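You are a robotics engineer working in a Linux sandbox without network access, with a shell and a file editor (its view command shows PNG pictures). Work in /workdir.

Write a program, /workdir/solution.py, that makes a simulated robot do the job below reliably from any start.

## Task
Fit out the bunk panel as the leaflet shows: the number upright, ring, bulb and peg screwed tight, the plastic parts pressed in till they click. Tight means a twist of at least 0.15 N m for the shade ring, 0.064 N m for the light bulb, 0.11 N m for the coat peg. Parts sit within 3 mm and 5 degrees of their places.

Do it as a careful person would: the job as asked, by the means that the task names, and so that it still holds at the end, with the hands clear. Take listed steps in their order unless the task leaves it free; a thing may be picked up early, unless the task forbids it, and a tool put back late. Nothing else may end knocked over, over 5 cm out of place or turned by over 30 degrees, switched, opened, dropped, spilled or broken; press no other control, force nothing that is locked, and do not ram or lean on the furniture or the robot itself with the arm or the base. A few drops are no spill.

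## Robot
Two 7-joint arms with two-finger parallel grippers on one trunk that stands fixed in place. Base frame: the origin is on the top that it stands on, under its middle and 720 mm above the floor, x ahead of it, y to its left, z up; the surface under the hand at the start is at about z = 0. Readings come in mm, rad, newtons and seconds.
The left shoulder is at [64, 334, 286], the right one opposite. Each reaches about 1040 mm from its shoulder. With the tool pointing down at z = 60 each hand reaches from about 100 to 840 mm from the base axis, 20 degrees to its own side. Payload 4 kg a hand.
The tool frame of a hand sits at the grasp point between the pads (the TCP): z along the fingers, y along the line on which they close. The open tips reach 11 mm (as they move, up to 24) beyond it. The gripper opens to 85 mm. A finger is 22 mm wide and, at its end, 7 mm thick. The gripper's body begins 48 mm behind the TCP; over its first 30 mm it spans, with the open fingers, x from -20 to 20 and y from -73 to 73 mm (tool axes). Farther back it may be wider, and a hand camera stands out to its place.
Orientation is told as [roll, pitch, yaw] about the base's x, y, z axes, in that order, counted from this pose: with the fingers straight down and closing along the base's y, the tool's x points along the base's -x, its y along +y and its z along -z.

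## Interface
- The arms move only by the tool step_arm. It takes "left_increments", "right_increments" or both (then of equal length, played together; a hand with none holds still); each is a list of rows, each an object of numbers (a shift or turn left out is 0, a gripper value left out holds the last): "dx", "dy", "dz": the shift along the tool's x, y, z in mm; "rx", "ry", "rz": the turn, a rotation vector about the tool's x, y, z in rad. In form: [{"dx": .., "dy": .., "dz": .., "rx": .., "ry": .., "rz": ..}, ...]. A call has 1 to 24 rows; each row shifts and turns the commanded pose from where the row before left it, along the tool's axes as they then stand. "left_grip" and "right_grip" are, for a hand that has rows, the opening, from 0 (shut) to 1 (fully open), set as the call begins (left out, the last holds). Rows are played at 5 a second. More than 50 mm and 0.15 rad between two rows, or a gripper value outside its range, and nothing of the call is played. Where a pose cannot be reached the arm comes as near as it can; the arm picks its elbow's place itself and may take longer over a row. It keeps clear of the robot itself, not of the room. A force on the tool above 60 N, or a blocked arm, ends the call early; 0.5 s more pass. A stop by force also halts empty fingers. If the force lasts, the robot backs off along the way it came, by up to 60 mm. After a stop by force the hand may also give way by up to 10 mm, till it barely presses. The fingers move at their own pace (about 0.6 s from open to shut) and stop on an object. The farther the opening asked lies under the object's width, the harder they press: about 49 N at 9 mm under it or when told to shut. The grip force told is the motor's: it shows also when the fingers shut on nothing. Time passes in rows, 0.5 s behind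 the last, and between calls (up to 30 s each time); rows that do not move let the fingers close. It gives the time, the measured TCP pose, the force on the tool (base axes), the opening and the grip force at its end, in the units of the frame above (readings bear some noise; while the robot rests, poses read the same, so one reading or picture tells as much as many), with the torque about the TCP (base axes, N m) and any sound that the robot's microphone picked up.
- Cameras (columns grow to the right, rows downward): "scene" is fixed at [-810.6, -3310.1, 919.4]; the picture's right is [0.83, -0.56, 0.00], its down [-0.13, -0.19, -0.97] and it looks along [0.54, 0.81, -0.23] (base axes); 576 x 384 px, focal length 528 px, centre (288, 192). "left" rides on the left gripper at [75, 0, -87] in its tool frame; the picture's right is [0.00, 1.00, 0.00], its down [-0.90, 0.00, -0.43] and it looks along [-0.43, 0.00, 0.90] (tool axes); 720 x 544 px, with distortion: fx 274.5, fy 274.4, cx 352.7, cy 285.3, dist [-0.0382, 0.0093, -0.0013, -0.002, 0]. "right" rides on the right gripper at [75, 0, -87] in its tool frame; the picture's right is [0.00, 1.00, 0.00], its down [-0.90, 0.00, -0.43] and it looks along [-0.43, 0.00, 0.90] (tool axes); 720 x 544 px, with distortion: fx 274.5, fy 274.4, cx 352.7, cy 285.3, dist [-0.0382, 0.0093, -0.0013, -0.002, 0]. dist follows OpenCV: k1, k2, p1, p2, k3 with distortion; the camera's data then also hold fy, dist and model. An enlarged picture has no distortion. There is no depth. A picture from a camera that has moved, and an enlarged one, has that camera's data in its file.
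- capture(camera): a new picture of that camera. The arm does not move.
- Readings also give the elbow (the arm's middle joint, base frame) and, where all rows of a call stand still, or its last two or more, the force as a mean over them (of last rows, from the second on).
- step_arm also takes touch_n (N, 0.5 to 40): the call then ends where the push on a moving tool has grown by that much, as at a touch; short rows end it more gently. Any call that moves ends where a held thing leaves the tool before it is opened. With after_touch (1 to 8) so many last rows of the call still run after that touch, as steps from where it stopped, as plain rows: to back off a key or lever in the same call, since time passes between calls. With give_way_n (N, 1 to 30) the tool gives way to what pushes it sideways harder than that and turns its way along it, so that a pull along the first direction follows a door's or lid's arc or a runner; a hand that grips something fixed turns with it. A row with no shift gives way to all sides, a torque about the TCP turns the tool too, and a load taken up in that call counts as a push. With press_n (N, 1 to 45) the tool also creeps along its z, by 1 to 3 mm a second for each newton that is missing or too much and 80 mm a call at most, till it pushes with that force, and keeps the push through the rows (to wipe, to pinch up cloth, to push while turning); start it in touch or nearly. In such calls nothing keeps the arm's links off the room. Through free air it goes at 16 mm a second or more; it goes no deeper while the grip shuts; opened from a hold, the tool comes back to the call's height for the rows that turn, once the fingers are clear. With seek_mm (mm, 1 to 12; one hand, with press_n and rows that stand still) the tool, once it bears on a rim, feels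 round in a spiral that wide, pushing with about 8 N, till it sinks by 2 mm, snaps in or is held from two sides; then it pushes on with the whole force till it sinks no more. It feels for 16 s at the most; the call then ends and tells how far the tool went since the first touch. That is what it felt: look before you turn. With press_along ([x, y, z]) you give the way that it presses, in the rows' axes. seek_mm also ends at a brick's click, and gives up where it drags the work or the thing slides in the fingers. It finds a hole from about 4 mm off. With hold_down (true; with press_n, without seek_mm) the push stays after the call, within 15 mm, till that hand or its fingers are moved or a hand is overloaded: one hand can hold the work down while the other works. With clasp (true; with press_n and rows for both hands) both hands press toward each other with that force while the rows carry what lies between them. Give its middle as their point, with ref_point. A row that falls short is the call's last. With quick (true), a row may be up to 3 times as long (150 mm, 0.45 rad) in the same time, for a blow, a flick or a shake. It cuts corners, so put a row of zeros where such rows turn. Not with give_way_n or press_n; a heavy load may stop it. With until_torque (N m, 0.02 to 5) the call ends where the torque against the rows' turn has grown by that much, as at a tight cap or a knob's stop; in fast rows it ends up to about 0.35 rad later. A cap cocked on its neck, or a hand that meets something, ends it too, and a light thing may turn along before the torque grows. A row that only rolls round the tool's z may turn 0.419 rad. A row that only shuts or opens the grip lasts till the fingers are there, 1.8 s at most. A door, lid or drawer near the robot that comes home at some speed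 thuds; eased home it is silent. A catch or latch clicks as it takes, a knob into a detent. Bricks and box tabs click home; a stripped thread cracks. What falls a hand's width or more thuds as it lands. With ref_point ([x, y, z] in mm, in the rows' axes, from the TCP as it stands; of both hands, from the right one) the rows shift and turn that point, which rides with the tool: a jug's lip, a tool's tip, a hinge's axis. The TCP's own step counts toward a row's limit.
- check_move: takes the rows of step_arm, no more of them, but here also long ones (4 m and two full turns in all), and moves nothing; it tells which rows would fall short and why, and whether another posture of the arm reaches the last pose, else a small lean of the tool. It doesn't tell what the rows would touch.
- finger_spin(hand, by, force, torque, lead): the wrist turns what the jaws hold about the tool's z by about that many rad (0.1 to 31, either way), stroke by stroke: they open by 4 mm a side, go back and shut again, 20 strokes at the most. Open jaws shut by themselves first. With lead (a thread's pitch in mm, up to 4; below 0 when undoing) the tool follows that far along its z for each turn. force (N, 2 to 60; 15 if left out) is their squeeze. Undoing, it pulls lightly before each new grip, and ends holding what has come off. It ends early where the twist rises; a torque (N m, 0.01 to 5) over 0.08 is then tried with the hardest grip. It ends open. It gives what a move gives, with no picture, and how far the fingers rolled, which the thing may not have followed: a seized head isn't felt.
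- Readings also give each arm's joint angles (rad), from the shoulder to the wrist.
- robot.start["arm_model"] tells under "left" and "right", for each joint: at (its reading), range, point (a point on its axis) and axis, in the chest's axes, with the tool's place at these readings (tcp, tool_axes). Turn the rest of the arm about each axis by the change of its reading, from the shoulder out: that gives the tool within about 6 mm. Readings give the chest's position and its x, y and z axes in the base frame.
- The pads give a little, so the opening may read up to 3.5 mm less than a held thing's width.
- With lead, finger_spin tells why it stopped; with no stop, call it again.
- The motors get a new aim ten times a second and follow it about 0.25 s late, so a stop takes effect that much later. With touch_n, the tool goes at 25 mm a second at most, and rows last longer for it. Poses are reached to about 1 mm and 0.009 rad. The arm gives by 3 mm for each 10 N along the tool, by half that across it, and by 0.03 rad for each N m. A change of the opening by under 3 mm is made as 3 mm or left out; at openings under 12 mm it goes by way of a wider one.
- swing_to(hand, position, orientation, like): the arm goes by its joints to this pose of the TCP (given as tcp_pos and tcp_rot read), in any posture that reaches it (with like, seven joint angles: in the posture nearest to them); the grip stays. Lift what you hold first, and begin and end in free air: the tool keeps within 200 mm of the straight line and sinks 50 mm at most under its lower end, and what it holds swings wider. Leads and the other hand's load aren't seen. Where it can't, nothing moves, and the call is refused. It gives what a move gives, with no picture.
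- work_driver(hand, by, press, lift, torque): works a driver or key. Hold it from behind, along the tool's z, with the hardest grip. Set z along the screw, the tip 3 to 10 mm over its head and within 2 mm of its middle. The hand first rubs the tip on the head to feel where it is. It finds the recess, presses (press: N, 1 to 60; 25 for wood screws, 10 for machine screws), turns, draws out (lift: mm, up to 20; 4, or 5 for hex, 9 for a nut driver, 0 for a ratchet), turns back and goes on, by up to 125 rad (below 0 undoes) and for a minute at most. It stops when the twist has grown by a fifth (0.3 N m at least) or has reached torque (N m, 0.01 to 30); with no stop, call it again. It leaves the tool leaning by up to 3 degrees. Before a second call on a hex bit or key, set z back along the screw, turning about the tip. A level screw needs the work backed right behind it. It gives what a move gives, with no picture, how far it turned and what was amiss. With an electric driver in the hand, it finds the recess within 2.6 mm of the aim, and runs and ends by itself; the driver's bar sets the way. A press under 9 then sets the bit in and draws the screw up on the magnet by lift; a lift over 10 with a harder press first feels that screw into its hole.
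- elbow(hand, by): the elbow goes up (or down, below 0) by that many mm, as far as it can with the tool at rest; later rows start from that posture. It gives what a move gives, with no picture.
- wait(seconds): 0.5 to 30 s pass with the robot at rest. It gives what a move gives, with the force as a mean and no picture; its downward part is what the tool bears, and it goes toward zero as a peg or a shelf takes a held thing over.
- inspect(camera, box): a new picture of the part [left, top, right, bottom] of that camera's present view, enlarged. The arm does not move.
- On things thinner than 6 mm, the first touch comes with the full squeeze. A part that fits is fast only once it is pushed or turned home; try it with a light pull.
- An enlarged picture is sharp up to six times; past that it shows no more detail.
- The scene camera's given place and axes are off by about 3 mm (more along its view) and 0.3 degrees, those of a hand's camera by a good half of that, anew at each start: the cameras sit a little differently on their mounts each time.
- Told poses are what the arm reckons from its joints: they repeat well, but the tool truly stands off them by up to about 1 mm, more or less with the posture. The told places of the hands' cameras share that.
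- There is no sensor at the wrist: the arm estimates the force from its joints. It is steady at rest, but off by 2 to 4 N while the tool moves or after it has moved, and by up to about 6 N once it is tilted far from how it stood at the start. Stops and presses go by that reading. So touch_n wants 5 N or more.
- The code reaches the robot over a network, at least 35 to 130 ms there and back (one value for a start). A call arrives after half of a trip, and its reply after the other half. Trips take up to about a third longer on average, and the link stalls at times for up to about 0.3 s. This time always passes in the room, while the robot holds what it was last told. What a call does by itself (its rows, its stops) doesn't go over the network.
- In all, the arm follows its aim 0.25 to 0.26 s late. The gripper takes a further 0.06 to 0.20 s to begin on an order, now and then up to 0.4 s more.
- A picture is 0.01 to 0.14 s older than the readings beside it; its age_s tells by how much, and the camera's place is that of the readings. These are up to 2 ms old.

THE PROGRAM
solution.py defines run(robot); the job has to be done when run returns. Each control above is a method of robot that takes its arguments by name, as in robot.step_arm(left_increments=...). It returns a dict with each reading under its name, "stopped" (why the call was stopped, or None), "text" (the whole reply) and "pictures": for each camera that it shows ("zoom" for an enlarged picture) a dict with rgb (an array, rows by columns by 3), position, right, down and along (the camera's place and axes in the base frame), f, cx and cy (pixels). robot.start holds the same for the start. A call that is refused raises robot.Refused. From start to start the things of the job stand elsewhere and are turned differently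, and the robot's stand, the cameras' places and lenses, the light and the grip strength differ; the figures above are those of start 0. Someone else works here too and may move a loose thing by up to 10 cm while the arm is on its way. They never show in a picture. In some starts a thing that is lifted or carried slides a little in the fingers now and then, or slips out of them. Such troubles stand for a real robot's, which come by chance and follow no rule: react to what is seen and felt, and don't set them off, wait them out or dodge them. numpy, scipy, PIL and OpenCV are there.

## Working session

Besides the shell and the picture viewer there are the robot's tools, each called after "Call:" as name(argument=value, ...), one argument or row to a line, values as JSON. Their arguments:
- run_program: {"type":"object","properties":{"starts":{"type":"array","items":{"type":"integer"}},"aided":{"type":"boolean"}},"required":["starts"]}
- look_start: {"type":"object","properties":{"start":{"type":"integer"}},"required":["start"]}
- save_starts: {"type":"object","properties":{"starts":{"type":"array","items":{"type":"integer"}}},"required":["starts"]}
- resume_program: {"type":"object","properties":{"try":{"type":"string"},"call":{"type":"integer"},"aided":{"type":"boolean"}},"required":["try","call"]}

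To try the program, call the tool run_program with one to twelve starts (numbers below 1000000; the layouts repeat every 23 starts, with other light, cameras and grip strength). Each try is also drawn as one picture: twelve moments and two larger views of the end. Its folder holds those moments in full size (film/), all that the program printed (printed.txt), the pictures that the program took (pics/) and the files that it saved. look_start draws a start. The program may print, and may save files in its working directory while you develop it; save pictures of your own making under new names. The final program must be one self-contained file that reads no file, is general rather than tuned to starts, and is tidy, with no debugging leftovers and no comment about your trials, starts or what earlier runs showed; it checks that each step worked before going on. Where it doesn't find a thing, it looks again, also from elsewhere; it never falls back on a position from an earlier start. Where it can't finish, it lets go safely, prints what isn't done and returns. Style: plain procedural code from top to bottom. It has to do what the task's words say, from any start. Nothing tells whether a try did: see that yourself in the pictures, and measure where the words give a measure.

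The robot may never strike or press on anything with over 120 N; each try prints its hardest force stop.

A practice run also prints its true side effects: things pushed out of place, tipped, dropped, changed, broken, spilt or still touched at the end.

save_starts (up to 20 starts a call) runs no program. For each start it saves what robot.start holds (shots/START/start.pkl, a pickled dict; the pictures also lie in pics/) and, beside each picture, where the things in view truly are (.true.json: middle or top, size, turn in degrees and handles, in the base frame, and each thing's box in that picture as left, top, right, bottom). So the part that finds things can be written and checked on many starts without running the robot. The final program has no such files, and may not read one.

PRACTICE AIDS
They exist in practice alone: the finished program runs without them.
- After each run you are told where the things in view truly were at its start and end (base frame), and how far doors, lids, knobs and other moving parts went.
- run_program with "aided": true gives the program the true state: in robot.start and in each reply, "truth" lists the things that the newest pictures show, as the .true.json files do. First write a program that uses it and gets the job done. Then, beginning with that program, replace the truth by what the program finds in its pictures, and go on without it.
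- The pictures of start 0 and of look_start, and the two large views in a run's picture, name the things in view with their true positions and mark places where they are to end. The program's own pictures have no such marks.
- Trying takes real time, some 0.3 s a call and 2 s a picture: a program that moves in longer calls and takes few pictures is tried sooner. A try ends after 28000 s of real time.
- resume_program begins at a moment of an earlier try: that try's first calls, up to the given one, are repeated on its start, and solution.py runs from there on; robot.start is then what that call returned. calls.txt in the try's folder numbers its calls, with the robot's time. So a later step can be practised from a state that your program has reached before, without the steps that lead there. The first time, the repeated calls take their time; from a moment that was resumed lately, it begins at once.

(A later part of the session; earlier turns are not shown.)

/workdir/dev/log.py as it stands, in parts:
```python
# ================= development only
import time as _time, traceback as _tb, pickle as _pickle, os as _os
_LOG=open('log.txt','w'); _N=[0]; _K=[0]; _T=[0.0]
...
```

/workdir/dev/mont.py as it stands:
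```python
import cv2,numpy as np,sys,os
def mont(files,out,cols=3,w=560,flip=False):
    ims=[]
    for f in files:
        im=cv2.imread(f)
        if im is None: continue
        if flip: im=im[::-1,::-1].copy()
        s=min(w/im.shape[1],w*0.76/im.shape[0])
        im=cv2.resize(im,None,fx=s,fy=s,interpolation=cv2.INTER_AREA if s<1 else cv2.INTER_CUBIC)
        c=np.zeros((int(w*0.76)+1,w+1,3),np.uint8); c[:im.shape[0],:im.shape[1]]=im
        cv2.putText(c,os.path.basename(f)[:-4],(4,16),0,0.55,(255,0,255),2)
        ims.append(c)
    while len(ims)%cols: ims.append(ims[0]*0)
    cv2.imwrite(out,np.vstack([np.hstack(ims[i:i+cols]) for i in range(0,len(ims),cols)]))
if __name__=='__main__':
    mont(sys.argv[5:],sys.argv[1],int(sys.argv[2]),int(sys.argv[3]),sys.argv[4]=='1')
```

Call:
run_program(
  starts=[46,47,48,49,50,51,52,53,54,55,56,57],
)

```text
start 46: the program ran to its end; ended at 1335 s after 610 calls; force stops 0; side effects: none; picture: runs/021_start46/film.png
truly, at the start (base frame, mm): bunk panel middle [343.0, -208.0, 18.0], turned -92.0 degrees; lamp shade middle [547.0, -603.0, 7.0], turned 98.0 degrees; shelf bracket middle [131.0, 159.0, 40.0], turned -71.0 degrees; shelf bracket middle [157.0, 83.0, 40.0], turned -71.0 degrees; phone ledge middle [239.0, 122.0, 38.0], turned -71.0 degrees; lamp holder middle [499.0, -502.0, 24.0], turned -171.0 degrees; shade ring middle [298.0, 297.0, 11.0], turned -37.0 degrees; light bulb middle [55.0, -154.0, 18.0], turned -164.0 degrees; module frame middle [296.0, -553.0, 9.0], turned -3.0 degrees; touch switch module middle [329.0, -698.0, 12.0], turned -82.0 degrees; wide port module middle [406.0, -664.0, 12.0], turned -69.0 degrees; slim port module middle [159.0, -398.0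, 12.0], turned -115.0 degrees; bed number tile middle [301.0, -415.0, 12.0], turned -104.0 degrees; coat peg middle [447.0, 141.0, 14.0], turned -174.0 degrees; bulb stand middle [375.0, -407.0, 11.0], turned -90.0 degrees; leaflet middle [618.0, -173.0, 133.0], turned -88.0 degrees
truly, at the end (base frame, mm): bunk panel middle [342.0, -207.0, 18.0], turned -91.0 degrees; lamp shade middle [390.0, -110.0, 39.0], turned 145.0 degrees; shelf bracket middle [292.0, -121.0, 45.0], turned -91.0 degrees; shelf bracket middle [287.0, -291.0, 45.0], turned -91.0 degrees; phone ledge middle [305.0, -206.0, 58.0], turned -91.0 degrees; lamp holder middle [390.0, -110.0, 34.0], turned 178.0 degrees; shade ring middle [390.0, -110.0, 45.0], turned -61.0 degrees; light bulb middle [390.0, -110.0, 76.0], turned -124.0 degrees; module frame middle [388.0, -280.0, 19.0], turned -91.0 degrees; touch switch module middle [389.0, -251.0, 29.0], turned -92.0 degrees; wide port module middle [388.0, -280.0, 29.0], turned 88.0 degrees; slim port module middle [387.0, -309.0, 29.0], turned -91.0 degrees; cover plate middle [388.0, -280.0, 33.0], turned 88.0 degrees; bed number tile middle [393.0, -180.0, 24.0], turned -91.0 degrees; coat peg middle [264.0, -205.0, 44.0], turned 63.0 degrees; bulb stand middle [376.0, -404.0, 11.0], turned -90.0 degrees
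solution.py:1831: UserWarning: Gimbal lock detected. Setting third angle to zero since it is not possible to uniquely determine all angles.
  if after: note(name,after(job,r,b,*a),'cpu %.1f'%(_time.process_time()-t))
solution.py:1857: UserWarning: Gimbal lock detected. Setting third angle to zero since it is not possible to uniquely determine all angles.
  _traced('approach',lambda job,r,b,name:_plan(job,r,b,name,job.places[name]))
Trying again: the fingers missed the blue module.
All parts are fitted.

start 47: the program ran to its end; ended at 1571 s after 706 calls; force stops 0; side effects: none; picture: runs/021_start47/film.png
truly, at the start (base frame, mm): bunk panel middle [300.0, 202.0, 18.0], turned 96.0 degrees; lamp shade middle [552.0, -42.0, 7.0], turned 161.0 degrees; shelf bracket middle [221.0, 570.0, 40.0], turned -86.0 degrees; shelf bracket middle [227.0, 490.0, 40.0], turned -86.0 degrees; phone ledge middle [316.0, 506.0, 38.0], turned -86.0 degrees; lamp holder middle [300.0, -40.0, 24.0], turned -69.0 degrees; shade ring middle [105.0, 687.0, 11.0], turned 125.0 degrees; light bulb middle [225.0, -170.0, 18.0], turned -95.0 degrees; module frame middle [123.0, -62.0, 9.0], turned -151.0 degrees; touch switch module middle [399.0, -220.0, 12.0], turned 41.0 degrees; wide port module middle [295.0, -115.0, 12.0], turned 73.0 degrees; slim port module middle [145.0, 56.0, 12.0], turned 88.0 degrees; cover plate middle [75.0, -195.0, 6.0], turned -12.0 degrees; bed number tile middle [322.0, -297.0, 12.0], turned 59.0 degrees; coat peg middle [417.0, 398.0, 14.0], turned -117.0 degrees; bulb stand middle [375.0, -7.0, 11.0], turned -90.0 degrees
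truly, at the end (base frame, mm): bunk panel middle [300.0, 201.0, 18.0], turned 96.0 degrees; lamp shade middle [264.0, 99.0, 39.0], turned -159.0 degrees; shelf bracket middle [360.0, 121.0, 45.0], turned 96.0 degrees; shelf bracket middle [344.0, 291.0, 45.0], turned 96.0 degrees; phone ledge middle [336.0, 204.0, 58.0], turned 96.0 degrees; lamp holder middle [264.0, 99.0, 34.0], turned -84.0 degrees; shade ring middle [264.0, 99.0, 45.0], turned 5.0 degrees; light bulb middle [264.0, 99.0, 76.0], turned -108.0 degrees; touch switch module middle [248.0, 239.0, 29.0], turned -85.0 degrees; wide port module middle [245.0, 268.0, 29.0], turned 96.0 degrees; slim port module middle [243.0, 297.0, 29.0], turned -85.0 degrees; cover plate middle [245.0, 268.0, 33.0], turned 96.0 degrees; bed number tile middle [253.0, 168.0, 24.0], turned 96.0 degrees; coat peg middle [378.0, 209.0, 44.0], turned -20.0 degrees; slotted block middle [266.0, 502.0, 9.0], turned -86.0 degrees
Trying again: the fingers missed the shade.
Trying again: the bulb met something.
Trying again: the bulb met something.
Trying again: the left arm was stopped (stopped (left hand): the held thing left the tool; the commanded pose is now the measured one).
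solution.py:1831: UserWarning: Gimbal lock detected. Setting third angle to zero since it is not possible to uniquely determine all angles.
  if after: note(name,after(job,r,b,*a),'cpu %.1f'%(_time.process_time()-t))
solution.py:1857: UserWarning: Gimbal lock detected. Setting third angle to zero since it is not possible to uniquely determine all angles.
  _traced('approach',lambda job,r,b,name:_plan(job,r,b,name,job.places[name]))
Trying again: the left arm was stopped (stopped in row 1 (left hand): the held thing left the tool; the commanded pose is now the measured one).
All parts are fitted.

start 48: the program ran to its end; ended at 332 s after 140 calls; force stops 0; side effects: none; picture: runs/021_start48/film.png
truly, at the start (base frame, mm): bunk panel middle [241.0, 107.0, 18.0], turned -21.0 degrees; lamp shade middle [380.0, -414.0, 7.0], turned 113.0 degrees; shelf bracket middle [213.0, 516.0, 40.0], turned -86.0 degrees; shelf bracket middle [218.0, 437.0, 40.0], turned -86.0 degrees; phone ledge middle [307.0, 453.0, 38.0], turned -86.0 degrees; lamp holder middle [172.0, -400.0, 24.0], turned -68.0 degrees; shade ring middle [322.0, 650.0, 11.0], turned -2.0 degrees; light bulb middle [266.0, -146.0, 18.0], turned -68.0 degrees; module frame middle [119.0, -127.0, 9.0], turned -62.0 degrees; touch switch module middle [354.0, -181.0, 12.0], turned -179.0 degrees; wide port module middle [509.0, -77.0, 12.0], turned 31.0 degrees; slim port module middle [526.0, -232.0, 12.0], turned -63.0 degrees; cover plate middle [245.0, -270.0, 6.0], turned 87.0 degrees; bed number tile middle [33.0, -236.0, 12.0], turned -91.0 degrees; coat peg middle [43.0, 420.0, 14.0], turned 78.0 degrees; bulb stand middle [375.0, -107.0, 11.0], turned -90.0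 degrees
truly, at the end (base frame, mm): bunk panel middle [241.0, 107.0, 18.0], turned -21.0 degrees; lamp shade middle [165.0, 184.0, 39.0], turned -162.0 degrees; shelf bracket middle [213.0, 516.0, 40.0], turned -86.0 degrees; shelf bracket middle [218.0, 437.0, 40.0], turned -86.0 degrees; phone ledge middle [307.0, 453.0, 38.0], turned -86.0 degrees; lamp holder middle [165.0, 184.0, 34.0], turned -21.0 degrees; shade ring middle [322.0, 650.0, 11.0], turned -2.0 degrees; light bulb middle [266.0, -146.0, 18.0], turned -68.0 degrees; module frame middle [119.0, -127.0, 9.0], turned -62.0 degrees; touch switch module middle [354.0, -181.0, 12.0], turned -179.0 degrees; wide port module middle [509.0, -77.0, 12.0], turned 31.0 degrees; slim port module middle [526.0, -232.0, 12.0], turned -63.0 degrees; cover plate middle [245.0, -270.0, 6.0], turned 87.0 degrees; bed number tile middle [33.0, -236.0, 12.0], turned -91.0 degrees; coat peg middle [43.0, 420.0, 14.0], turned 78.0 degrees; slotted block middle [258.0, 449.0, 9.0], turned -86.0 degrees
Trying again: no way to take the ring.
Trying again: no way to take the ring.
Trying again: no way to take the ring.
Trying again: no way to take the ring.
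Trying again: no way to take the ring.
Trying again: no way to take the ring.
Trying again: no way to take the ring.
Trying again: no way to take the ring.
Trying again: no way to take the ring.
Trying again: no way to take the ring.
Not fitted: ring, bulb, frame, orange module, blue module, black module, cover, peg, tile, left bracket, right bracket, ledge.

start 49: the program ran to its end; ended at 1020 s after 428 calls; force stops 0; side effects: none; picture: runs/021_start49/film.png
truly, at the start (base frame, mm): bunk panel middle [295.0, 200.0, 18.0], turned -90.0 degrees; lamp shade middle [406.0, -305.0, 7.0], turned -67.0 degrees; shelf bracket middle [181.0, 574.0, 40.0], turned -80.0 degrees; shelf bracket middle [194.0, 495.0, 40.0], turned -80.0 degrees; phone ledge middle [281.0, 521.0, 38.0], turned -80.0 degrees; lamp holder middle [501.0, -215.0, 24.0], turned 163.0 degrees; shade ring middle [516.0, 590.0, 11.0], turned -102.0 degrees; module frame middle [164.0, -27.0, 9.0], turned 59.0 degrees; touch switch module middle [256.0, 7.0, 12.0], turned 55.0 degrees; wide port module middle [561.0, -89.0, 12.0], turned -28.0 degrees; slim port module middle [303.0, -112.0, 12.0], turned -34.0 degrees; cover plate middle [97.0, -172.0, 6.0], turned 46.0 degrees; bed number tile middle [323.0, -195.0, 12.0], turned 21.0 degrees; coat peg middle [462.0, 462.0, 14.0], turned 164.0 degrees; bulb stand middle [375.0, -7.0, 11.0], turned -90.0 degrees; leaflet middle [571.0, 187.0, 133.0], turned -94.0 degrees
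truly, at the end (base frame, mm): bunk panel middle [295.0, 201.0, 18.0], turned -90.0 degrees; lamp shade middle [340.0, 298.0, 39.0], turned -24.0 degrees; shelf bracket middle [181.0, 574.0, 40.0], turned -80.0 degrees; shelf bracket middle [194.0, 495.0, 40.0], turned -80.0 degrees; phone ledge middle [281.0, 521.0, 38.0], turned -80.0 degrees; shade ring middle [340.0, 299.0, 45.0], turned -136.0 degrees; light bulb middle [340.0, 299.0, 76.0], turned -79.0 degrees; module frame middle [343.0, 127.0, 26.0], turned 90.0 degrees; touch switch module middle [218.0, -60.0, 15.0], turned 60.0 degrees; slim port module middle [303.0, -112.0, 12.0], turned -34.0 degrees; cover plate middle [97.0, -172.0, 6.0], turned 46.0 degrees; bed number tile middle [323.0, -195.0, 12.0], turned 21.0 degrees; coat peg middle [462.0, 462.0, 14.0], turned 164.0 degrees; slotted block middle [232.0, 512.0, 9.0], turned -80.0 degrees
Trying again: no way to take the frame.
Trying again: no way to take the frame.
Trying again: no way to take the frame.
Trying again: no way to take the frame.
Trying again: no way to take the frame.
Trying again: no way to take the frame.
Trying again: no way to take the frame.
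Trying again: no way to take the frame.
Trying again: no way to take the frame.
Not fitted: frame, orange module, blue module, black module, cover, peg, tile, left bracket, right bracket, ledge.

start 50: the program ran to its end; ended at 251 s after 114 calls; force stops 0; side effects: none; picture: runs/021_start50/film.png
truly, at the start (base frame, mm): bunk panel middle [273.0, 123.0, 18.0], turned -2.0 degrees; lamp shade middle [533.0, -315.0, 7.0], turned 118.0 degrees; shelf bracket middle [334.0, 472.0, 40.0], turned -106.0 degrees; shelf bracket middle [313.0, 395.0, 40.0], turned -106.0 degrees; phone ledge middle [402.0, 380.0, 38.0], turned -106.0 degrees; lamp holder middle [313.0, -401.0, 24.0], turned -81.0 degrees; light bulb middle [291.0, -35.0, 18.0], turned 148.0 degrees; module frame middle [200.0, -172.0, 9.0], turned -131.0 degrees; wide port module middle [446.0, -250.0, 12.0], turned 3.0 degrees; slim port module middle [440.0, -103.0, 12.0], turned 6.0 degrees; cover plate middle [195.0, -338.0, 6.0], turned -49.0 degrees; bed number tile middle [298.0, -189.0, 12.0], turned 177.0 degrees; leaflet middle [608.0, 132.0, 133.0], turned -92.0 degrees; bulb stand middle [375.0, -107.0, 11.0], turned -90.0 degrees; slotted block middle [354.0, 394.0, 9.0], turned -106.0 degrees
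truly, at the end (base frame, mm): bunk panel middle [273.0, 123.0, 18.0], turned -2.0 degrees; lamp shade middle [177.0, 172.0, 39.0], turned 173.0 degrees; shelf bracket middle [334.0, 472.0, 40.0], turned -106.0 degrees; shelf bracket middle [313.0, 395.0, 40.0], turned -106.0 degrees; phone ledge middle [402.0, 380.0, 38.0], turned -106.0 degrees; lamp holder middle [177.0, 173.0, 34.0], turned -2.0 degrees; shade ring middle [61.0, 493.0, 11.0], turned -168.0 degrees; light bulb middle [291.0, -35.0, 18.0], turned 148.0 degrees; module frame middle [200.0, -172.0, 9.0], turned -131.0 degrees; touch switch module middle [205.0, -35.0, 12.0], turned -2.0 degrees; wide port module middle [446.0, -250.0, 12.0], turned 3.0 degrees; slim port module middle [440.0, -103.0, 12.0], turned 6.0 degrees; cover plate middle [195.0, -338.0, 6.0], turned -49.0 degrees; bed number tile middle [298.0, -189.0, 12.0], turned 177.0 degrees; coat peg middle [138.0, 500.0, 14.0], turned -98.0 degrees; slotted block middle [354.0, 394.0, 9.0], turned -106.0 degrees
Trying again: no way to take the ring.
Trying again: no way to take the ring.
Trying again: no way to take the ring.
Trying again: no way to take the ring.
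Trying again: no way to take the ring.
Trying again: no way to take the ring.
Trying again: no way to take the ring.
Trying again: no way to take the ring.
Trying again: no way to take the ring.
Trying again: no way to take the ring.
Not fitted: ring, bulb, frame, orange module, blue module, black module, cover, peg, tile, left bracket, right bracket, ledge.

start 51: the program ran to its end; ended at 704 s after 282 calls; force stops 0; side effects: none; picture: runs/021_start51/film.png
truly, at the start (base frame, mm): bunk panel middle [340.0, 214.0, 18.0], turned -91.0 degrees; lamp shade middle [357.0, -100.0, 7.0], turned 50.0 degrees; shelf bracket middle [278.0, 614.0, 40.0], turned -85.0 degrees; shelf bracket middle [284.0, 534.0, 40.0], turned -85.0 degrees; phone ledge middle [373.0, 551.0, 38.0], turned -85.0 degrees; lamp holder middle [264.0, -308.0, 24.0], turned 118.0 degrees; shade ring middle [435.0, 735.0, 11.0], turned 23.0 degrees; light bulb middle [349.0, -199.0, 18.0], turned 126.0 degrees; module frame middle [119.0, 86.0, 9.0], turned -114.0 degrees; touch switch module middle [280.0, -64.0, 12.0], turned -80.0 degrees; wide port module middle [114.0, -68.0, 12.0], turned -41.0 degrees; slim port module middle [185.0, -103.0, 12.0], turned -156.0 degrees; cover plate middle [71.0, -160.0, 6.0], turned 145.0 degrees; bed number tile middle [343.0, -306.0, 12.0], turned -65.0 degrees; bulb stand middle [375.0, -7.0, 11.0], turned -90.0 degrees; leaflet middle [575.0, 146.0, 133.0], turned -95.0 degrees
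truly, at the end (base frame, mm): bunk panel middle [339.0, 214.0, 18.0], turned -90.0 degrees; shelf bracket middle [278.0, 614.0, 40.0], turned -85.0 degrees; shelf bracket middle [284.0, 534.0, 40.0], turned -85.0 degrees; phone ledge middle [373.0, 551.0, 38.0], turned -85.0 degrees; shade ring middle [386.0, 312.0, 45.0], turned -28.0 degrees; module frame middle [387.0, 142.0, 19.0], turned -90.0 degrees; wide port module middle [221.0, -2.0, 15.0], turned -30.0 degrees; slim port module middle [185.0, -103.0, 12.0], turned -156.0 degrees; cover plate middle [71.0, -160.0, 6.0], turned 145.0 degrees; bed number tile middle [343.0, -306.0, 12.0], turned -65.0 degrees; coat peg middle [112.0, 561.0, 14.0], turned -154.0 degrees; bulb stand middle [378.0, -7.0, 11.0], turned -90.0 degrees; slotted block middle [323.0, 547.0, 9.0], turned -85.0 degrees; leaflet middle [575.0, 146.0, 133.0], turned -95.0 degrees
Trying again: the fingers missed the shade.
solution.py:1831: UserWarning: Gimbal lock detected. Setting third angle to zero since it is not possible to uniquely determine all angles.
  if after: note(name,after(job,r,b,*a),'cpu %.1f'%(_time.process_time()-t))
solution.py:1857: UserWarning: Gimbal lock detected. Setting third angle to zero since it is not possible to uniquely determine all angles.
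  _traced('approach',lambda job,r,b,name:_plan(job,r,b,name,job.places[name]))
Trying again: no clear way for the right arm.
Trying again: no clear way for the right arm.
Trying again: no clear way for the right arm.
Trying again: no clear way for the right arm.
Trying again: no clear way for the right arm.
Trying again: no clear way for the right arm.
Trying again: no clear way for the right arm.
Trying again: no clear way for the right arm.
The arms are not parked: no clear way for the right arm.
Not fitted: blue module, black module, cover, peg, tile, left bracket, right bracket, ledge.

start 52: the program ran to its end; ended at 764 s after 288 calls; force stops 0; side effects: none; picture: runs/021_start52/film.png
truly, at the start (base frame, mm): bunk panel middle [295.0, -100.0, 18.0], turned -90.0 degrees; lamp shade middle [406.0, -507.0, 7.0], turned -126.0 degrees; shelf bracket middle [209.0, 280.0, 40.0], turned -95.0 degrees; shelf bracket middle [202.0, 200.0, 40.0], turned -95.0 degrees; phone ledge middle [292.0, 202.0, 38.0], turned -95.0 degrees; lamp holder middle [441.0, -190.0, 24.0], turned 7.0 degrees; shade ring middle [146.0, 373.0, 11.0], turned -109.0 degrees; light bulb middle [499.0, -368.0, 18.0], turned 75.0 degrees; module frame middle [95.0, -481.0, 9.0], turned 80.0 degrees; touch switch module middle [198.0, -305.0, 12.0], turned 164.0 degrees; wide port module middle [263.0, -305.0, 15.0], turned -63.0 degrees; slim port module middle [388.0, -406.0, 12.0], turned -96.0 degrees; cover plate middle [211.0, -504.0, 6.0], turned -126.0 degrees; bed number tile middle [59.0, -167.0, 12.0], turned -92.0 degrees; coat peg middle [407.0, 394.0, 14.0], turned -165.0 degrees; leaflet middle [581.0, -23.0, 133.0], turned -91.0 degrees
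truly, at the end (base frame, mm): bunk panel middle [295.0, -100.0, 18.0], turned -90.0 degrees; lamp shade middle [340.0, -2.0, 39.0], turned -64.0 degrees; shelf bracket middle [209.0, 280.0, 40.0], turned -95.0 degrees; shelf bracket middle [202.0, 200.0, 40.0], turned -95.0 degrees; phone ledge middle [292.0, 202.0, 38.0], turned -95.0 degrees; lamp holder middle [341.0, -2.0, 34.0], turned 0.0 degrees; shade ring middle [341.0, -2.0, 45.0], turned -121.0 degrees; light bulb middle [341.0, -2.0, 76.0], turned 32.0 degrees; module frame middle [343.0, -171.0, 20.0], turned -90.0 degrees; touch switch module middle [198.0, -305.0, 12.0], turned 164.0 degrees; wide port module middle [263.0, -305.0, 15.0], turned -63.0 degrees; slim port module middle [388.0, -406.0, 12.0], turned -96.0 degrees; cover plate middle [211.0, -504.0, 6.0], turned -126.0 degrees; bed number tile middle [59.0, -167.0, 12.0], turned -92.0 degrees; coat peg middle [407.0, 394.0, 14.0], turned -165.0 degrees; bulb stand middle [374.0, -305.0, 11.0], turned -90.0 degrees
Trying again: no clear way for the right arm.
Trying again: no clear way for the right arm.
Trying again: no clear way for the right arm.
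Trying again: no clear way for the right arm.
Trying again: no clear way for the right arm.
Trying again: no clear way for the right arm.
Trying again: no clear way for the right arm.
solution.py:1831: UserWarning: Gimbal lock detected. Setting third angle to zero since it is not possible to uniquely determine all angles.
  if after: note(name,after(job,r,b,*a),'cpu %.1f'%(_time.process_time()-t))
Trying again: no clear way for the left arm.
Trying again: no clear way for the left arm.
Trying again: no clear way for the left arm.
Trying again: no clear way for the left arm.
Trying again: no clear way for the left arm.
Trying again: no clear way for the left arm.
Trying again: no clear way for the left arm.
Trying again: no clear way for the left arm.
Trying again: no clear way for the left arm.
Trying again: no clear way for the left arm.
Not fitted: orange module, blue module, black module, cover, peg, tile, left bracket, right bracket, ledge.

start 53: the program ran to its end; ended at 1312 s after 572 calls; force stops 0; side effects: none; picture: runs/021_start53/film.png
truly, at the start (base frame, mm): bunk panel middle [301.0, 207.0, 18.0], turned -92.0 degrees; lamp shade middle [515.0, -152.0, 7.0], turned -146.0 degrees; shelf bracket middle [231.0, 577.0, 40.0], turned -89.0 degrees; shelf bracket middle [233.0, 497.0, 40.0], turned -89.0 degrees; phone ledge middle [323.0, 509.0, 38.0], turned -89.0 degrees; lamp holder middle [426.0, -284.0, 24.0], turned -116.0 degrees; shade ring middle [81.0, 569.0, 11.0], turned 166.0 degrees; light bulb middle [124.0, 118.0, 18.0], turned -13.0 degrees; module frame middle [13.0, -146.0, 9.0], turned -80.0 degrees; touch switch module middle [157.0, 15.0, 12.0], turned -93.0 degrees; slim port module middle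 [136.0, -236.0, 12.0], turned -120.0 degrees; cover plate middle [268.0, -91.0, 6.0], turned 58.0 degrees; bed number tile middle [265.0, -193.0, 12.0], turned -75.0 degrees; coat peg middle [404.0, 517.0, 14.0], turned -155.0 degrees; slotted block middle [273.0, 508.0, 9.0], turned -89.0 degrees; bulb stand middle [375.0, -7.0, 11.0], turned -90.0 degrees
truly, at the end (base frame, mm): bunk panel middle [301.0, 208.0, 18.0], turned -92.0 degrees; lamp shade middle [351.0, 304.0, 39.0], turned -111.0 degrees; shelf bracket middle [252.0, 295.0, 45.0], turned -92.0 degrees; shelf bracket middle [245.0, 125.0, 45.0], turned -92.0 degrees; phone ledge middle [265.0, 209.0, 58.0], turned -92.0 degrees; lamp holder middle [351.0, 304.0, 34.0], turned -92.0 degrees; shade ring middle [351.0, 304.0, 45.0], turned 128.0 degrees; light bulb middle [351.0, 304.0, 76.0], turned -12.0 degrees; module frame middle [346.0, 135.0, 19.0], turned -92.0 degrees; touch switch module middle [347.0, 164.0, 29.0], turned 88.0 degrees; wide port module middle [346.0, 135.0, 29.0], turned -92.0 degrees; slim port module middle [345.0, 106.0, 29.0], turned 88.0 degrees; cover plate middle [346.0, 135.0, 33.0], turned 88.0 degrees; bed number tile middle [352.0, 234.0, 24.0], turned -92.0 degrees; coat peg middle [223.0, 212.0, 44.0], turned -163.0 degrees; slotted block middle [273.0, 507.0, 9.0], turned -89.0 degrees
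Trying again: no clear way for the right arm.
solution.py:1831: UserWarning: Gimbal lock detected. Setting third angle to zero since it is not possible to uniquely determine all angles.
  if after: note(name,after(job,r,b,*a),'cpu %.1f'%(_time.process_time()-t))
solution.py:1857: UserWarning: Gimbal lock detected. Setting third angle to zero since it is not possible to uniquely determine all angles.
  _traced('approach',lambda job,r,b,name:_plan(job,r,b,name,job.places[name]))
Trying again: no clear way for the right arm.
All parts are fitted.

start 54: the program ran to its end; ended at 1363 s after 606 calls; force stops 0; side effects: none; picture: runs/021_start54/film.png
truly, at the start (base frame, mm): bunk panel middle [295.0, 100.0, 18.0], turned -90.0 degrees; lamp shade middle [69.0, -156.0, 7.0], turned -142.0 degrees; shelf bracket middle [278.0, 462.0, 40.0], turned -76.0 degrees; shelf bracket middle [296.0, 385.0, 40.0], turned -76.0 degrees; phone ledge middle [382.0, 416.0, 38.0], turned -76.0 degrees; lamp holder middle [470.0, -198.0, 24.0], turned -108.0 degrees; shade ring middle [497.0, 595.0, 11.0], turned -96.0 degrees; light bulb middle [259.0, -126.0, 18.0], turned -120.0 degrees; module frame middle [101.0, 66.0, 9.0], turned 85.0 degrees; touch switch module middle [235.0, -226.0, 12.0], turned -5.0 degrees; wide port module middle [433.0, 34.0, 12.0], turned 104.0 degrees; slim port module middle [154.0, -129.0, 12.0], turned -73.0 degrees; cover plate middle [293.0, -411.0, 6.0], turned 147.0 degrees; bed number tile middle [347.0, -194.0, 12.0], turned -131.0 degrees; coat peg middle [165.0, 437.0, 14.0], turned -137.0 degrees; bulb stand middle [375.0, -107.0, 11.0], turned -90.0 degrees
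truly, at the end (base frame, mm): bunk panel middle [293.0, 102.0, 18.0], turned -90.0 degrees; lamp shade middle [338.0, 200.0, 39.0], turned -137.0 degrees; shelf bracket middle [240.0, 186.0, 45.0], turned -90.0 degrees; shelf bracket middle [241.0, 16.0, 45.0], turned -90.0 degrees; phone ledge middle [257.0, 101.0, 58.0], turned -89.0 degrees; lamp holder middle [338.0, 200.0, 34.0], turned -90.0 degrees; shade ring middle [338.0, 200.0, 45.0], turned -149.0 degrees; light bulb middle [338.0, 200.0, 76.0], turned 121.0 degrees; module frame middle [341.0, 30.0, 19.0], turned -90.0 degrees; touch switch module middle [341.0, 59.0, 29.0], turned 91.0 degrees; wide port module middle [341.0, 30.0, 29.0], turned -89.0 degrees; slim port module middle [342.0, 1.0, 29.0], turned -89.0 degrees; cover plate middle [341.0, 30.0, 33.0], turned -90.0 degrees; bed number tile middle [342.0, 130.0, 24.0], turned -89.0 degrees; coat peg middle [215.0, 101.0, 44.0], turned 50.0 degrees; slotted block middle [333.0, 404.0, 9.0], turned -76.0 degrees
Trying again: the bulb met something.
solution.py:1831: UserWarning: Gimbal lock detected. Setting third angle to zero since it is not possible to uniquely determine all angles.
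  if after: note(name,after(job,r,b,*a),'cpu %.1f'%(_time.process_time()-t))
solution.py:1857: UserWarning: Gimbal lock detected. Setting third angle to zero since it is not possible to uniquely determine all angles.
  _traced('approach',lambda job,r,b,name:_plan(job,r,b,name,job.places[name]))
All parts are fitted.

start 55: the program ran to its end; ended at 1043 s after 554 calls; force stops 0; side effects: none; picture: runs/021_start55/film.png
truly, at the start (base frame, mm): bunk panel middle [307.0, 199.0, 18.0], turned -87.0 degrees; lamp shade middle [533.0, -270.0, 7.0], turned 49.0 degrees; shelf bracket middle [153.0, 609.0, 40.0], turned -96.0 degrees; shelf bracket middle [145.0, 530.0, 40.0], turned -96.0 degrees; phone ledge middle [235.0, 530.0, 38.0], turned -96.0 degrees; lamp holder middle [498.0, -68.0, 24.0], turned -124.0 degrees; shade ring middle [492.0, 703.0, 11.0], turned 87.0 degrees; light bulb middle [249.0, -115.0, 18.0], turned 80.0 degrees; module frame middle [56.0, -151.0, 9.0], turned -28.0 degrees; touch switch module middle [106.0, 31.0, 12.0], turned -85.0 degrees; wide port module middle [428.0, -95.0, 12.0], turned 77.0 degrees; slim port module middle [135.0, 175.0, 12.0], turned 128.0 degrees; cover plate middle [271.0, -275.0, 6.0], turned -87.0 degrees; bed number tile middle [391.0, -232.0, 12.0], turned -7.0 degrees; coat peg middle [376.0, 524.0, 14.0], turned -19.0 degrees; bulb stand middle [375.0, -7.0, 11.0], turned -90.0 degrees
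truly, at the end (base frame, mm): bunk panel middle [307.0, 199.0, 18.0], turned -87.0 degrees; lamp shade middle [348.0, 298.0, 39.0], turned 94.0 degrees; shelf bracket middle [153.0, 609.0, 40.0], turned -96.0 degrees; shelf bracket middle [145.0, 530.0, 40.0], turned -96.0 degrees; phone ledge middle [235.0, 530.0, 38.0], turned -96.0 degrees; lamp holder middle [348.0, 299.0, 34.0], turned -87.0 degrees; shade ring middle [492.0, 703.0, 11.0], turned 87.0 degrees; light bulb middle [249.0, -115.0, 18.0], turned 80.0 degrees; module frame middle [56.0, -151.0, 9.0], turned -28.0 degrees; touch switch module middle [106.0, 31.0, 12.0], turned -85.0 degrees; wide port module middle [428.0, -95.0, 12.0], turned 77.0 degrees; slim port module middle [135.0, 175.0, 12.0], turned 128.0 degrees; cover plate middle [271.0, -275.0, 6.0], turned -87.0 degrees; bed number tile middle [391.0, -232.0, 12.0], turned -7.0 degrees; coat peg middle [376.0, 524.0, 14.0], turned -19.0 degrees; slotted block middle [186.0, 536.0, 9.0], turned -96.0 degrees
Trying again: the shade does not sit in its place.
Trying again: the shade was not found.
Trying again: the shade was not found.
Trying again: the shade was not found.
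Trying again: the shade was not found.
Trying again: the shade was not found.
Trying again: the shade was not found.
Trying again: the shade was not found.
Trying again: the shade was not found.
Trying again: the shade was not found.
Not fitted: shade, ring, bulb, frame, orange module, blue module, black module, cover, peg, tile, left bracket, right bracket, ledge.

start 56: the program ran to its end; ended at 1280 s after 568 calls; force stops 1, the hardest at 60 N; side effects: none; picture: runs/021_start56/film.png
truly, at the start (base frame, mm): bunk panel middle [299.0, -185.0, 18.0], turned -91.0 degrees; lamp shade middle [327.0, -635.0, 7.0], turned -134.0 degrees; shelf bracket middle [162.0, 188.0, 40.0], turned -90.0 degrees; shelf bracket middle [161.0, 108.0, 40.0], turned -90.0 degrees; phone ledge middle [252.0, 117.0, 38.0], turned -90.0 degrees; lamp holder middle [55.0, -430.0, 24.0], turned -20.0 degrees; shade ring middle [311.0, 282.0, 11.0], turned 153.0 degrees; light bulb middle [210.0, -387.0, 18.0], turned 114.0 degrees; module frame middle [450.0, -639.0, 9.0], turned -79.0 degrees; touch switch module middle [472.0, -486.0, 12.0], turned -18.0 degrees; wide port module middle [331.0, -485.0, 12.0], turned -170.0 degrees; cover plate middle [209.0, -614.0, 6.0], turned -94.0 degrees; bed number tile middle [125.0, -593.0, 12.0], turned 19.0 degrees; coat peg middle [351.0, 63.0, 14.0], turned -6.0 degrees; leaflet middle [573.0, -162.0, 133.0], turned -102.0 degrees; slotted block middle [202.0, 118.0, 9.0], turned -90.0 degrees
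truly, at the end (base frame, mm): bunk panel middle [298.0, -184.0, 18.0], turned -90.0 degrees; lamp shade middle [344.0, -87.0, 39.0], turned -89.0 degrees; shelf bracket middle [247.0, -99.0, 45.0], turned -90.0 degrees; shelf bracket middle [246.0, -269.0, 45.0], turned -90.0 degrees; phone ledge middle [263.0, -184.0, 58.0], turned -90.0 degrees; lamp holder middle [345.0, -87.0, 34.0], turned 0.0 degrees; shade ring middle [345.0, -87.0, 45.0], turned 124.0 degrees; light bulb middle [345.0, -87.0, 76.0], turned -115.0 degrees; module frame middle [346.0, -257.0, 19.0], turned -90.0 degrees; touch switch module middle [346.0, -228.0, 29.0], turned -90.0 degrees; wide port module middle [346.0, -257.0, 29.0], turned -90.0 degrees; slim port module middle [346.0, -286.0, 29.0], turned -90.0 degrees; cover plate middle [346.0, -257.0, 33.0], turned -90.0 degrees; bed number tile middle [348.0, -157.0, 24.0], turned -91.0 degrees; coat peg middle [220.0, -184.0, 44.0], turned 28.0 degrees; bulb stand middle [378.0, -409.0, 11.0], turned -90.0 degrees
Trying again: the bulb met something.
solution.py:1831: UserWarning: Gimbal lock detected. Setting third angle to zero since it is not possible to uniquely determine all angles.
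  if after: note(name,after(job,r,b,*a),'cpu %.1f'%(_time.process_time()-t))
solution.py:1857: UserWarning: Gimbal lock detected. Setting third angle to zero since it is not possible to uniquely determine all angles.
  _traced('approach',lambda job,r,b,name:_plan(job,r,b,name,job.places[name]))
All parts are fitted.

start 57: the program ran to its end; ended at 1258 s after 536 calls; force stops 0; side effects: none; picture: runs/021_start57/film.png
truly, at the start (base frame, mm): bunk panel middle [295.0, 200.0, 18.0], turned -90.0 degrees; lamp shade middle [368.0, -161.0, 7.0], turned 62.0 degrees; shelf bracket middle [180.0, 575.0, 40.0], turned -95.0 degrees; shelf bracket middle [172.0, 495.0, 40.0], turned -95.0 degrees; phone ledge middle [263.0, 497.0, 38.0], turned -95.0 degrees; lamp holder middle [184.0, -69.0, 24.0], turned 38.0 degrees; shade ring middle [263.0, 698.0, 11.0], turned -117.0 degrees; light bulb middle [267.0, -21.0, 18.0], turned -90.0 degrees; touch switch module middle [450.0, 119.0, 12.0], turned 66.0 degrees; wide port module middle [365.0, -78.0, 12.0], turned 112.0 degrees; slim port module middle [441.0, -88.0, 12.0], turned 1.0 degrees; cover plate middle [83.0, -175.0, 6.0], turned -26.0 degrees; bed number tile middle [507.0, -37.0, 12.0], turned 109.0 degrees; coat peg middle [527.0, 630.0, 14.0], turned -168.0 degrees; bulb stand middle [375.0, -7.0, 11.0], turned -90.0 degrees; slotted block middle [213.0, 501.0, 9.0], turned -95.0 degrees
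truly, at the end (base frame, mm): bunk panel middle [294.0, 200.0, 18.0], turned -90.0 degrees; lamp shade middle [341.0, 298.0, 39.0], turned 54.0 degrees; shelf bracket middle [242.0, 285.0, 45.0], turned -90.0 degrees; shelf bracket middle [242.0, 115.0, 45.0], turned -90.0 degrees; phone ledge middle [258.0, 200.0, 58.0], turned -90.0 degrees; lamp holder middle [341.0, 298.0, 34.0], turned 90.0 degrees; shade ring middle [341.0, 298.0, 45.0], turned 166.0 degrees; light bulb middle [341.0, 298.0, 76.0], turned -114.0 degrees; module frame middle [342.0, 128.0, 19.0], turned -90.0 degrees; touch switch module middle [342.0, 157.0, 29.0], turned 90.0 degrees; wide port module middle [342.0, 128.0, 29.0], turned -90.0 degrees; cover plate middle [342.0, 128.0, 33.0], turned -90.0 degrees; bed number tile middle [344.0, 228.0, 24.0], turned -90.0 degrees; coat peg middle [216.0, 201.0, 44.0], turned -110.0 degrees; slotted block middle [213.0, 501.0, 9.0], turned -95.0 degrees
All parts are fitted.
```

```bash
cd /workdir; sed -i 's/^import time as _time, traceback/import warnings; warnings.simplefilter("ignore")\nimport time as _time, traceback/' dev/log.py
for s in 46 47 48 49 50 51 52 53 54 55 56 57; do echo -n "$s: "; grep -o "first_look" -c runs/021_start$s/log.txt | tr '\n' ' '; grep -oE "missing \[.*|^\[[0-9]+ [0-9]+\] first_look" runs/021_start$s/log.txt | tr '\n' ' '; echo; done
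python3 dev/lg.py 021_start49 | awk '/===== frame/{c++} c>=1' | grep -vE "^[0-9]+ +(low_way|plan_staging)" | cut -c1-190 | head -60
```

```text
46: 1 [40 93] first_look missing [] cpu 21.4 
47: 1 [38 93] first_look missing [] cpu 25.3 
48: 1 [39 94] first_look missing [] cpu 24.8 
49: 1 [38 93] first_look missing [] cpu 24.5 
50: 1 [40 93] first_look missing [] cpu 31.6 
51: 1 [39 93] first_look missing [] cpu 23.5 
52: 1 [39 100] first_look missing [] cpu 28.1 
53: 1 [39 94] first_look missing [] cpu 26.8 
54: 1 [39 97] first_look missing [] cpu 26.7 
55: 1 [40 95] first_look missing [] cpu 31.0 
56: 1 [40 92] first_look missing [] cpu 27.2 
57: 1 [40 96] first_look missing [] cpu 29.4 
175 521s ===== frame
183  seen_again frame True a0.86 (164.1 -25.6 -0.7 | 0 -0.2 -121.1)
183  approach frame left cost 2.4 open 20 lean 0/0 base panel from (164.1 -25.6 -0.7 | 0 -0.2 -121.1) to (343.1 128.9 9.1 | 0.2 0.3 -89.9)
190  held frame a0.86 (0 -0.8 0.1 | 0.1 -0.1 0)
191  base panel a0.83 change (-1 -1 -0.5 | 0 -0.2 0)
191  base panel a0.78 change (-0.1 -0.2 0.2 | -0.2 -0.1 0.1)
193   l 7 {touch_n: 7} F [-2,1.4,0.1] gap 4.3 41.5 part(71.9 48 12.1 | -0.2 0.1 0) @7 touch
197  base panel a0.73 change (0.2 -0.5 0.2 | -0.1 -0.2 0)
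197  base panel a0.91 change (0.1 0.6 0.2 | 0 0 0.1)
197  seated frame 0.89 (0.2 0.5 1.5 | 0.4 0 -0.1)
197 556s ===== orange module
200  seen_again orange module True a0.93 (253.8 -7.4 12 | -49.2 89.9 27.3)
200  look_from_aside orange module True (260.8 21.8 12.1 | -130.8 -89.9 -152.7)
203  seen_again orange module True a0.93 (259.4 22.5 12 | 109.9 -89.8 -33.6)
203  approach orange module left cost 4.8 open 48 lean 30/60 base None from (259.4 22.5 12 | 109.9 -89.8 -33.6) to (220 -60 0 | 0 0 60)
210  held orange module a0.90 (0.1 -0.8 0.6 | -0.6 0.1 -0.4)
215 589s ===== orange module
222  seen_again orange module True a0.93 (219.2 -59.7 0.8 | 0 0 59.7)
222  approach orange module right cost 3.4 open 48 lean 0/0 base panel from (219.2 -59.7 0.8 | 0 0 59.7) to (342.2 158.8 13.3 | 0.2 0.1 90.2)
229  held orange module a0.95 (0 0.1 0 | -0.2 0 0.4)
230  base panel a0.79 change (1.1 1.6 1.1 | 0.3 0 0.1)
230  base panel a0.83 change (0.3 -0.3 -0.3 | -0.1 -0.2 0)
236  held orange module a0.90 (-0.6 0 0.8 | 0.1 0.2 -0.3)
240 633s ===== frame
243  seen_again frame False a0.53 (343.6 128.5 10.6 | 0 0.3 90.3)
267  find_again frame(373.8 17.5 -3.2 | -0.1 0 -88.5)
267  approach TROUBLE no way to take the frame
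267  PRINT Trying again: no way to take the frame.
270  find_again frame(528.3 -31.8 17 | -180 0 -35.5)
270 693s ===== frame
270  approach TROUBLE no way to take the frame
270  PRINT Trying again: no way to take the frame.
291  find_again frame(375 16 -1.8 | 0 0 88.9)
291 730s ===== frame
291  approach TROUBLE no way to take the frame
291  PRINT Trying again: no way to take the frame.
294  find_again frame(528.3 -31.4 17 | -180 0 -35.2)
294 737s ===== frame
294  approach TROUBLE no way to take the frame
294  PRINT Trying again: no way to take the frame.
329  find_again frame(374.1 23.1 -0.4 | 0 0 -91.2) cpu 5.7
329 809s ===== frame
329  approach TROUBLE no way to take the frame
329  PRINT Trying again: no way to take the frame.
333  find_again frame(530.7 -35.3 17 | -180 0 143.4)
333 817s ===== frame
333  approach TROUBLE no way to take the frame
333  PRINT Trying again: no way to take the frame.
384  find_again frame(117.7 -170.9 -1 | -0.1 0.1 -135) cpu 10.3
384 920s ===== frame
390  seen_again frame False a0.36 (117.7 -170.9 -1 | -0.1 0.1 -135)
394  find_again frame(154.7 -423.7 16.7 | -180 0 -179.9)
394  approach TROUBLE no way to take the frame
394  PRINT Trying again: no way to take the frame.
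422  find_again frame(375.2 18 -3.1 | 0 0.1 -91.1)
422 1007s ===== frame
422  approach TROUBLE no way to take the frame
422  PRINT Trying again: no way to take the frame.
425  find_again frame(528.4 -27.1 0 | 0 0 144.3)
425 1014s ===== frame
```

```bash
cd /workdir; python3 dev/lg.py 021_start49 230 243 -vv | cut -c1-200; cd runs/021_start49; ls o2[3-4]*; cd ../..; python3 dev/mont.py v/m.png 3 520 0 runs/021_start49/o229_held* runs/021_start49/o236_held* runs/021_start49/o243*
```

```text
230  base panel a0.79 change (1.1 1.6 1.1 | 0.3 0 0.1)
230  base panel a0.83 change (0.3 -0.3 -0.3 | -0.1 -0.2 0)
231   . r 2 -> [343.1,157.6,72.4] F [-0.8,-1.5,0.3] M [0.19,-0.04,0.06] gap 32.1 44.6 part(43.4 48.2 28.8 | -0.2 0.4 179.9)
232   r 5 {touch_n: 7} -> [342.9,158.1,61.1] F [-0.3,1.7,1.8] M [0.33,-0.32,0.01] gap 32.1 44.9 part(42.5 48 17.5 | -0.2 0 179.9)
233   . r 5 -> [342.6,157.8,85.6] F [0,-2.6,0] M [0.33,-0.08,0.06] gap 32.1 44.7 part(43.1 47.7 42 | -0.2 0.3 179.9)
233  low_way 14 poses z 86 90 90 90 90 90 90 84 84 59 57 57 57 56
234   . r 13 -> [219.5,-60.4,55.5] F [0.2,-1.3,1.1] M [0.2,-0.12,-0.02] gap 32.1 44.4 part(260.3 -76.7 10.8 | 0.3 -0.3 149.6)
235   . r 1 -> [219.1,-59.1,55.9] F [-0.1,-2.1,1] M [0.31,-0.15,-0.04] gap 32.1 45.2 part(258.9 -77 11.2 | 0.3 -0.4 149.6)
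236  held orange module a0.90 (-0.6 0 0.8 | 0.1 0.2 -0.3)
237   . r 2 -> [219,-59.1,50.2] F [-0.8,-0.8,0.9] M [0.14,-0.24,-0.04] gap 32.1 44 part(259.8 -77.3 4.7 | 0 -0.3 149.4)
238   r 3 {touch_n: 6} -> [218.9,-59.3,44.4] F [0.8,-0.6,1.2] M [0.09,0.08,0] gap 32.1 44.8 part(259.9 -77.4 -1.1 | 0 -0.3 149.4)
239   r 3 {right_grip: 0.589} -> [218.9,-59.3,44.4] F [0.7,-0.6,1.4] M [0.09,0.1,-0.01] gap 49.7 0
240   . r 5 -> [219.8,-59.1,109.4] F [0,-1.9,0.3] M [0.21,-0.02,-0.05] gap 49.7 0.1
240 633s ===== frame
241   . swing_to r 0 -> [343.2,143.7,110] F [0.2,-2.4,1] M [0.34,-0.09,-0.06] gap 49.7 0.1
242   . r 1 -> [344.2,144,109.7] F [-0.9,-1.8,2.7] M [0.27,-0.22,0.01] gap 49.7 0
o230_base_orange_module.jpg
o236_held_orange_module.jpg
o243_seen_frame.jpg
```

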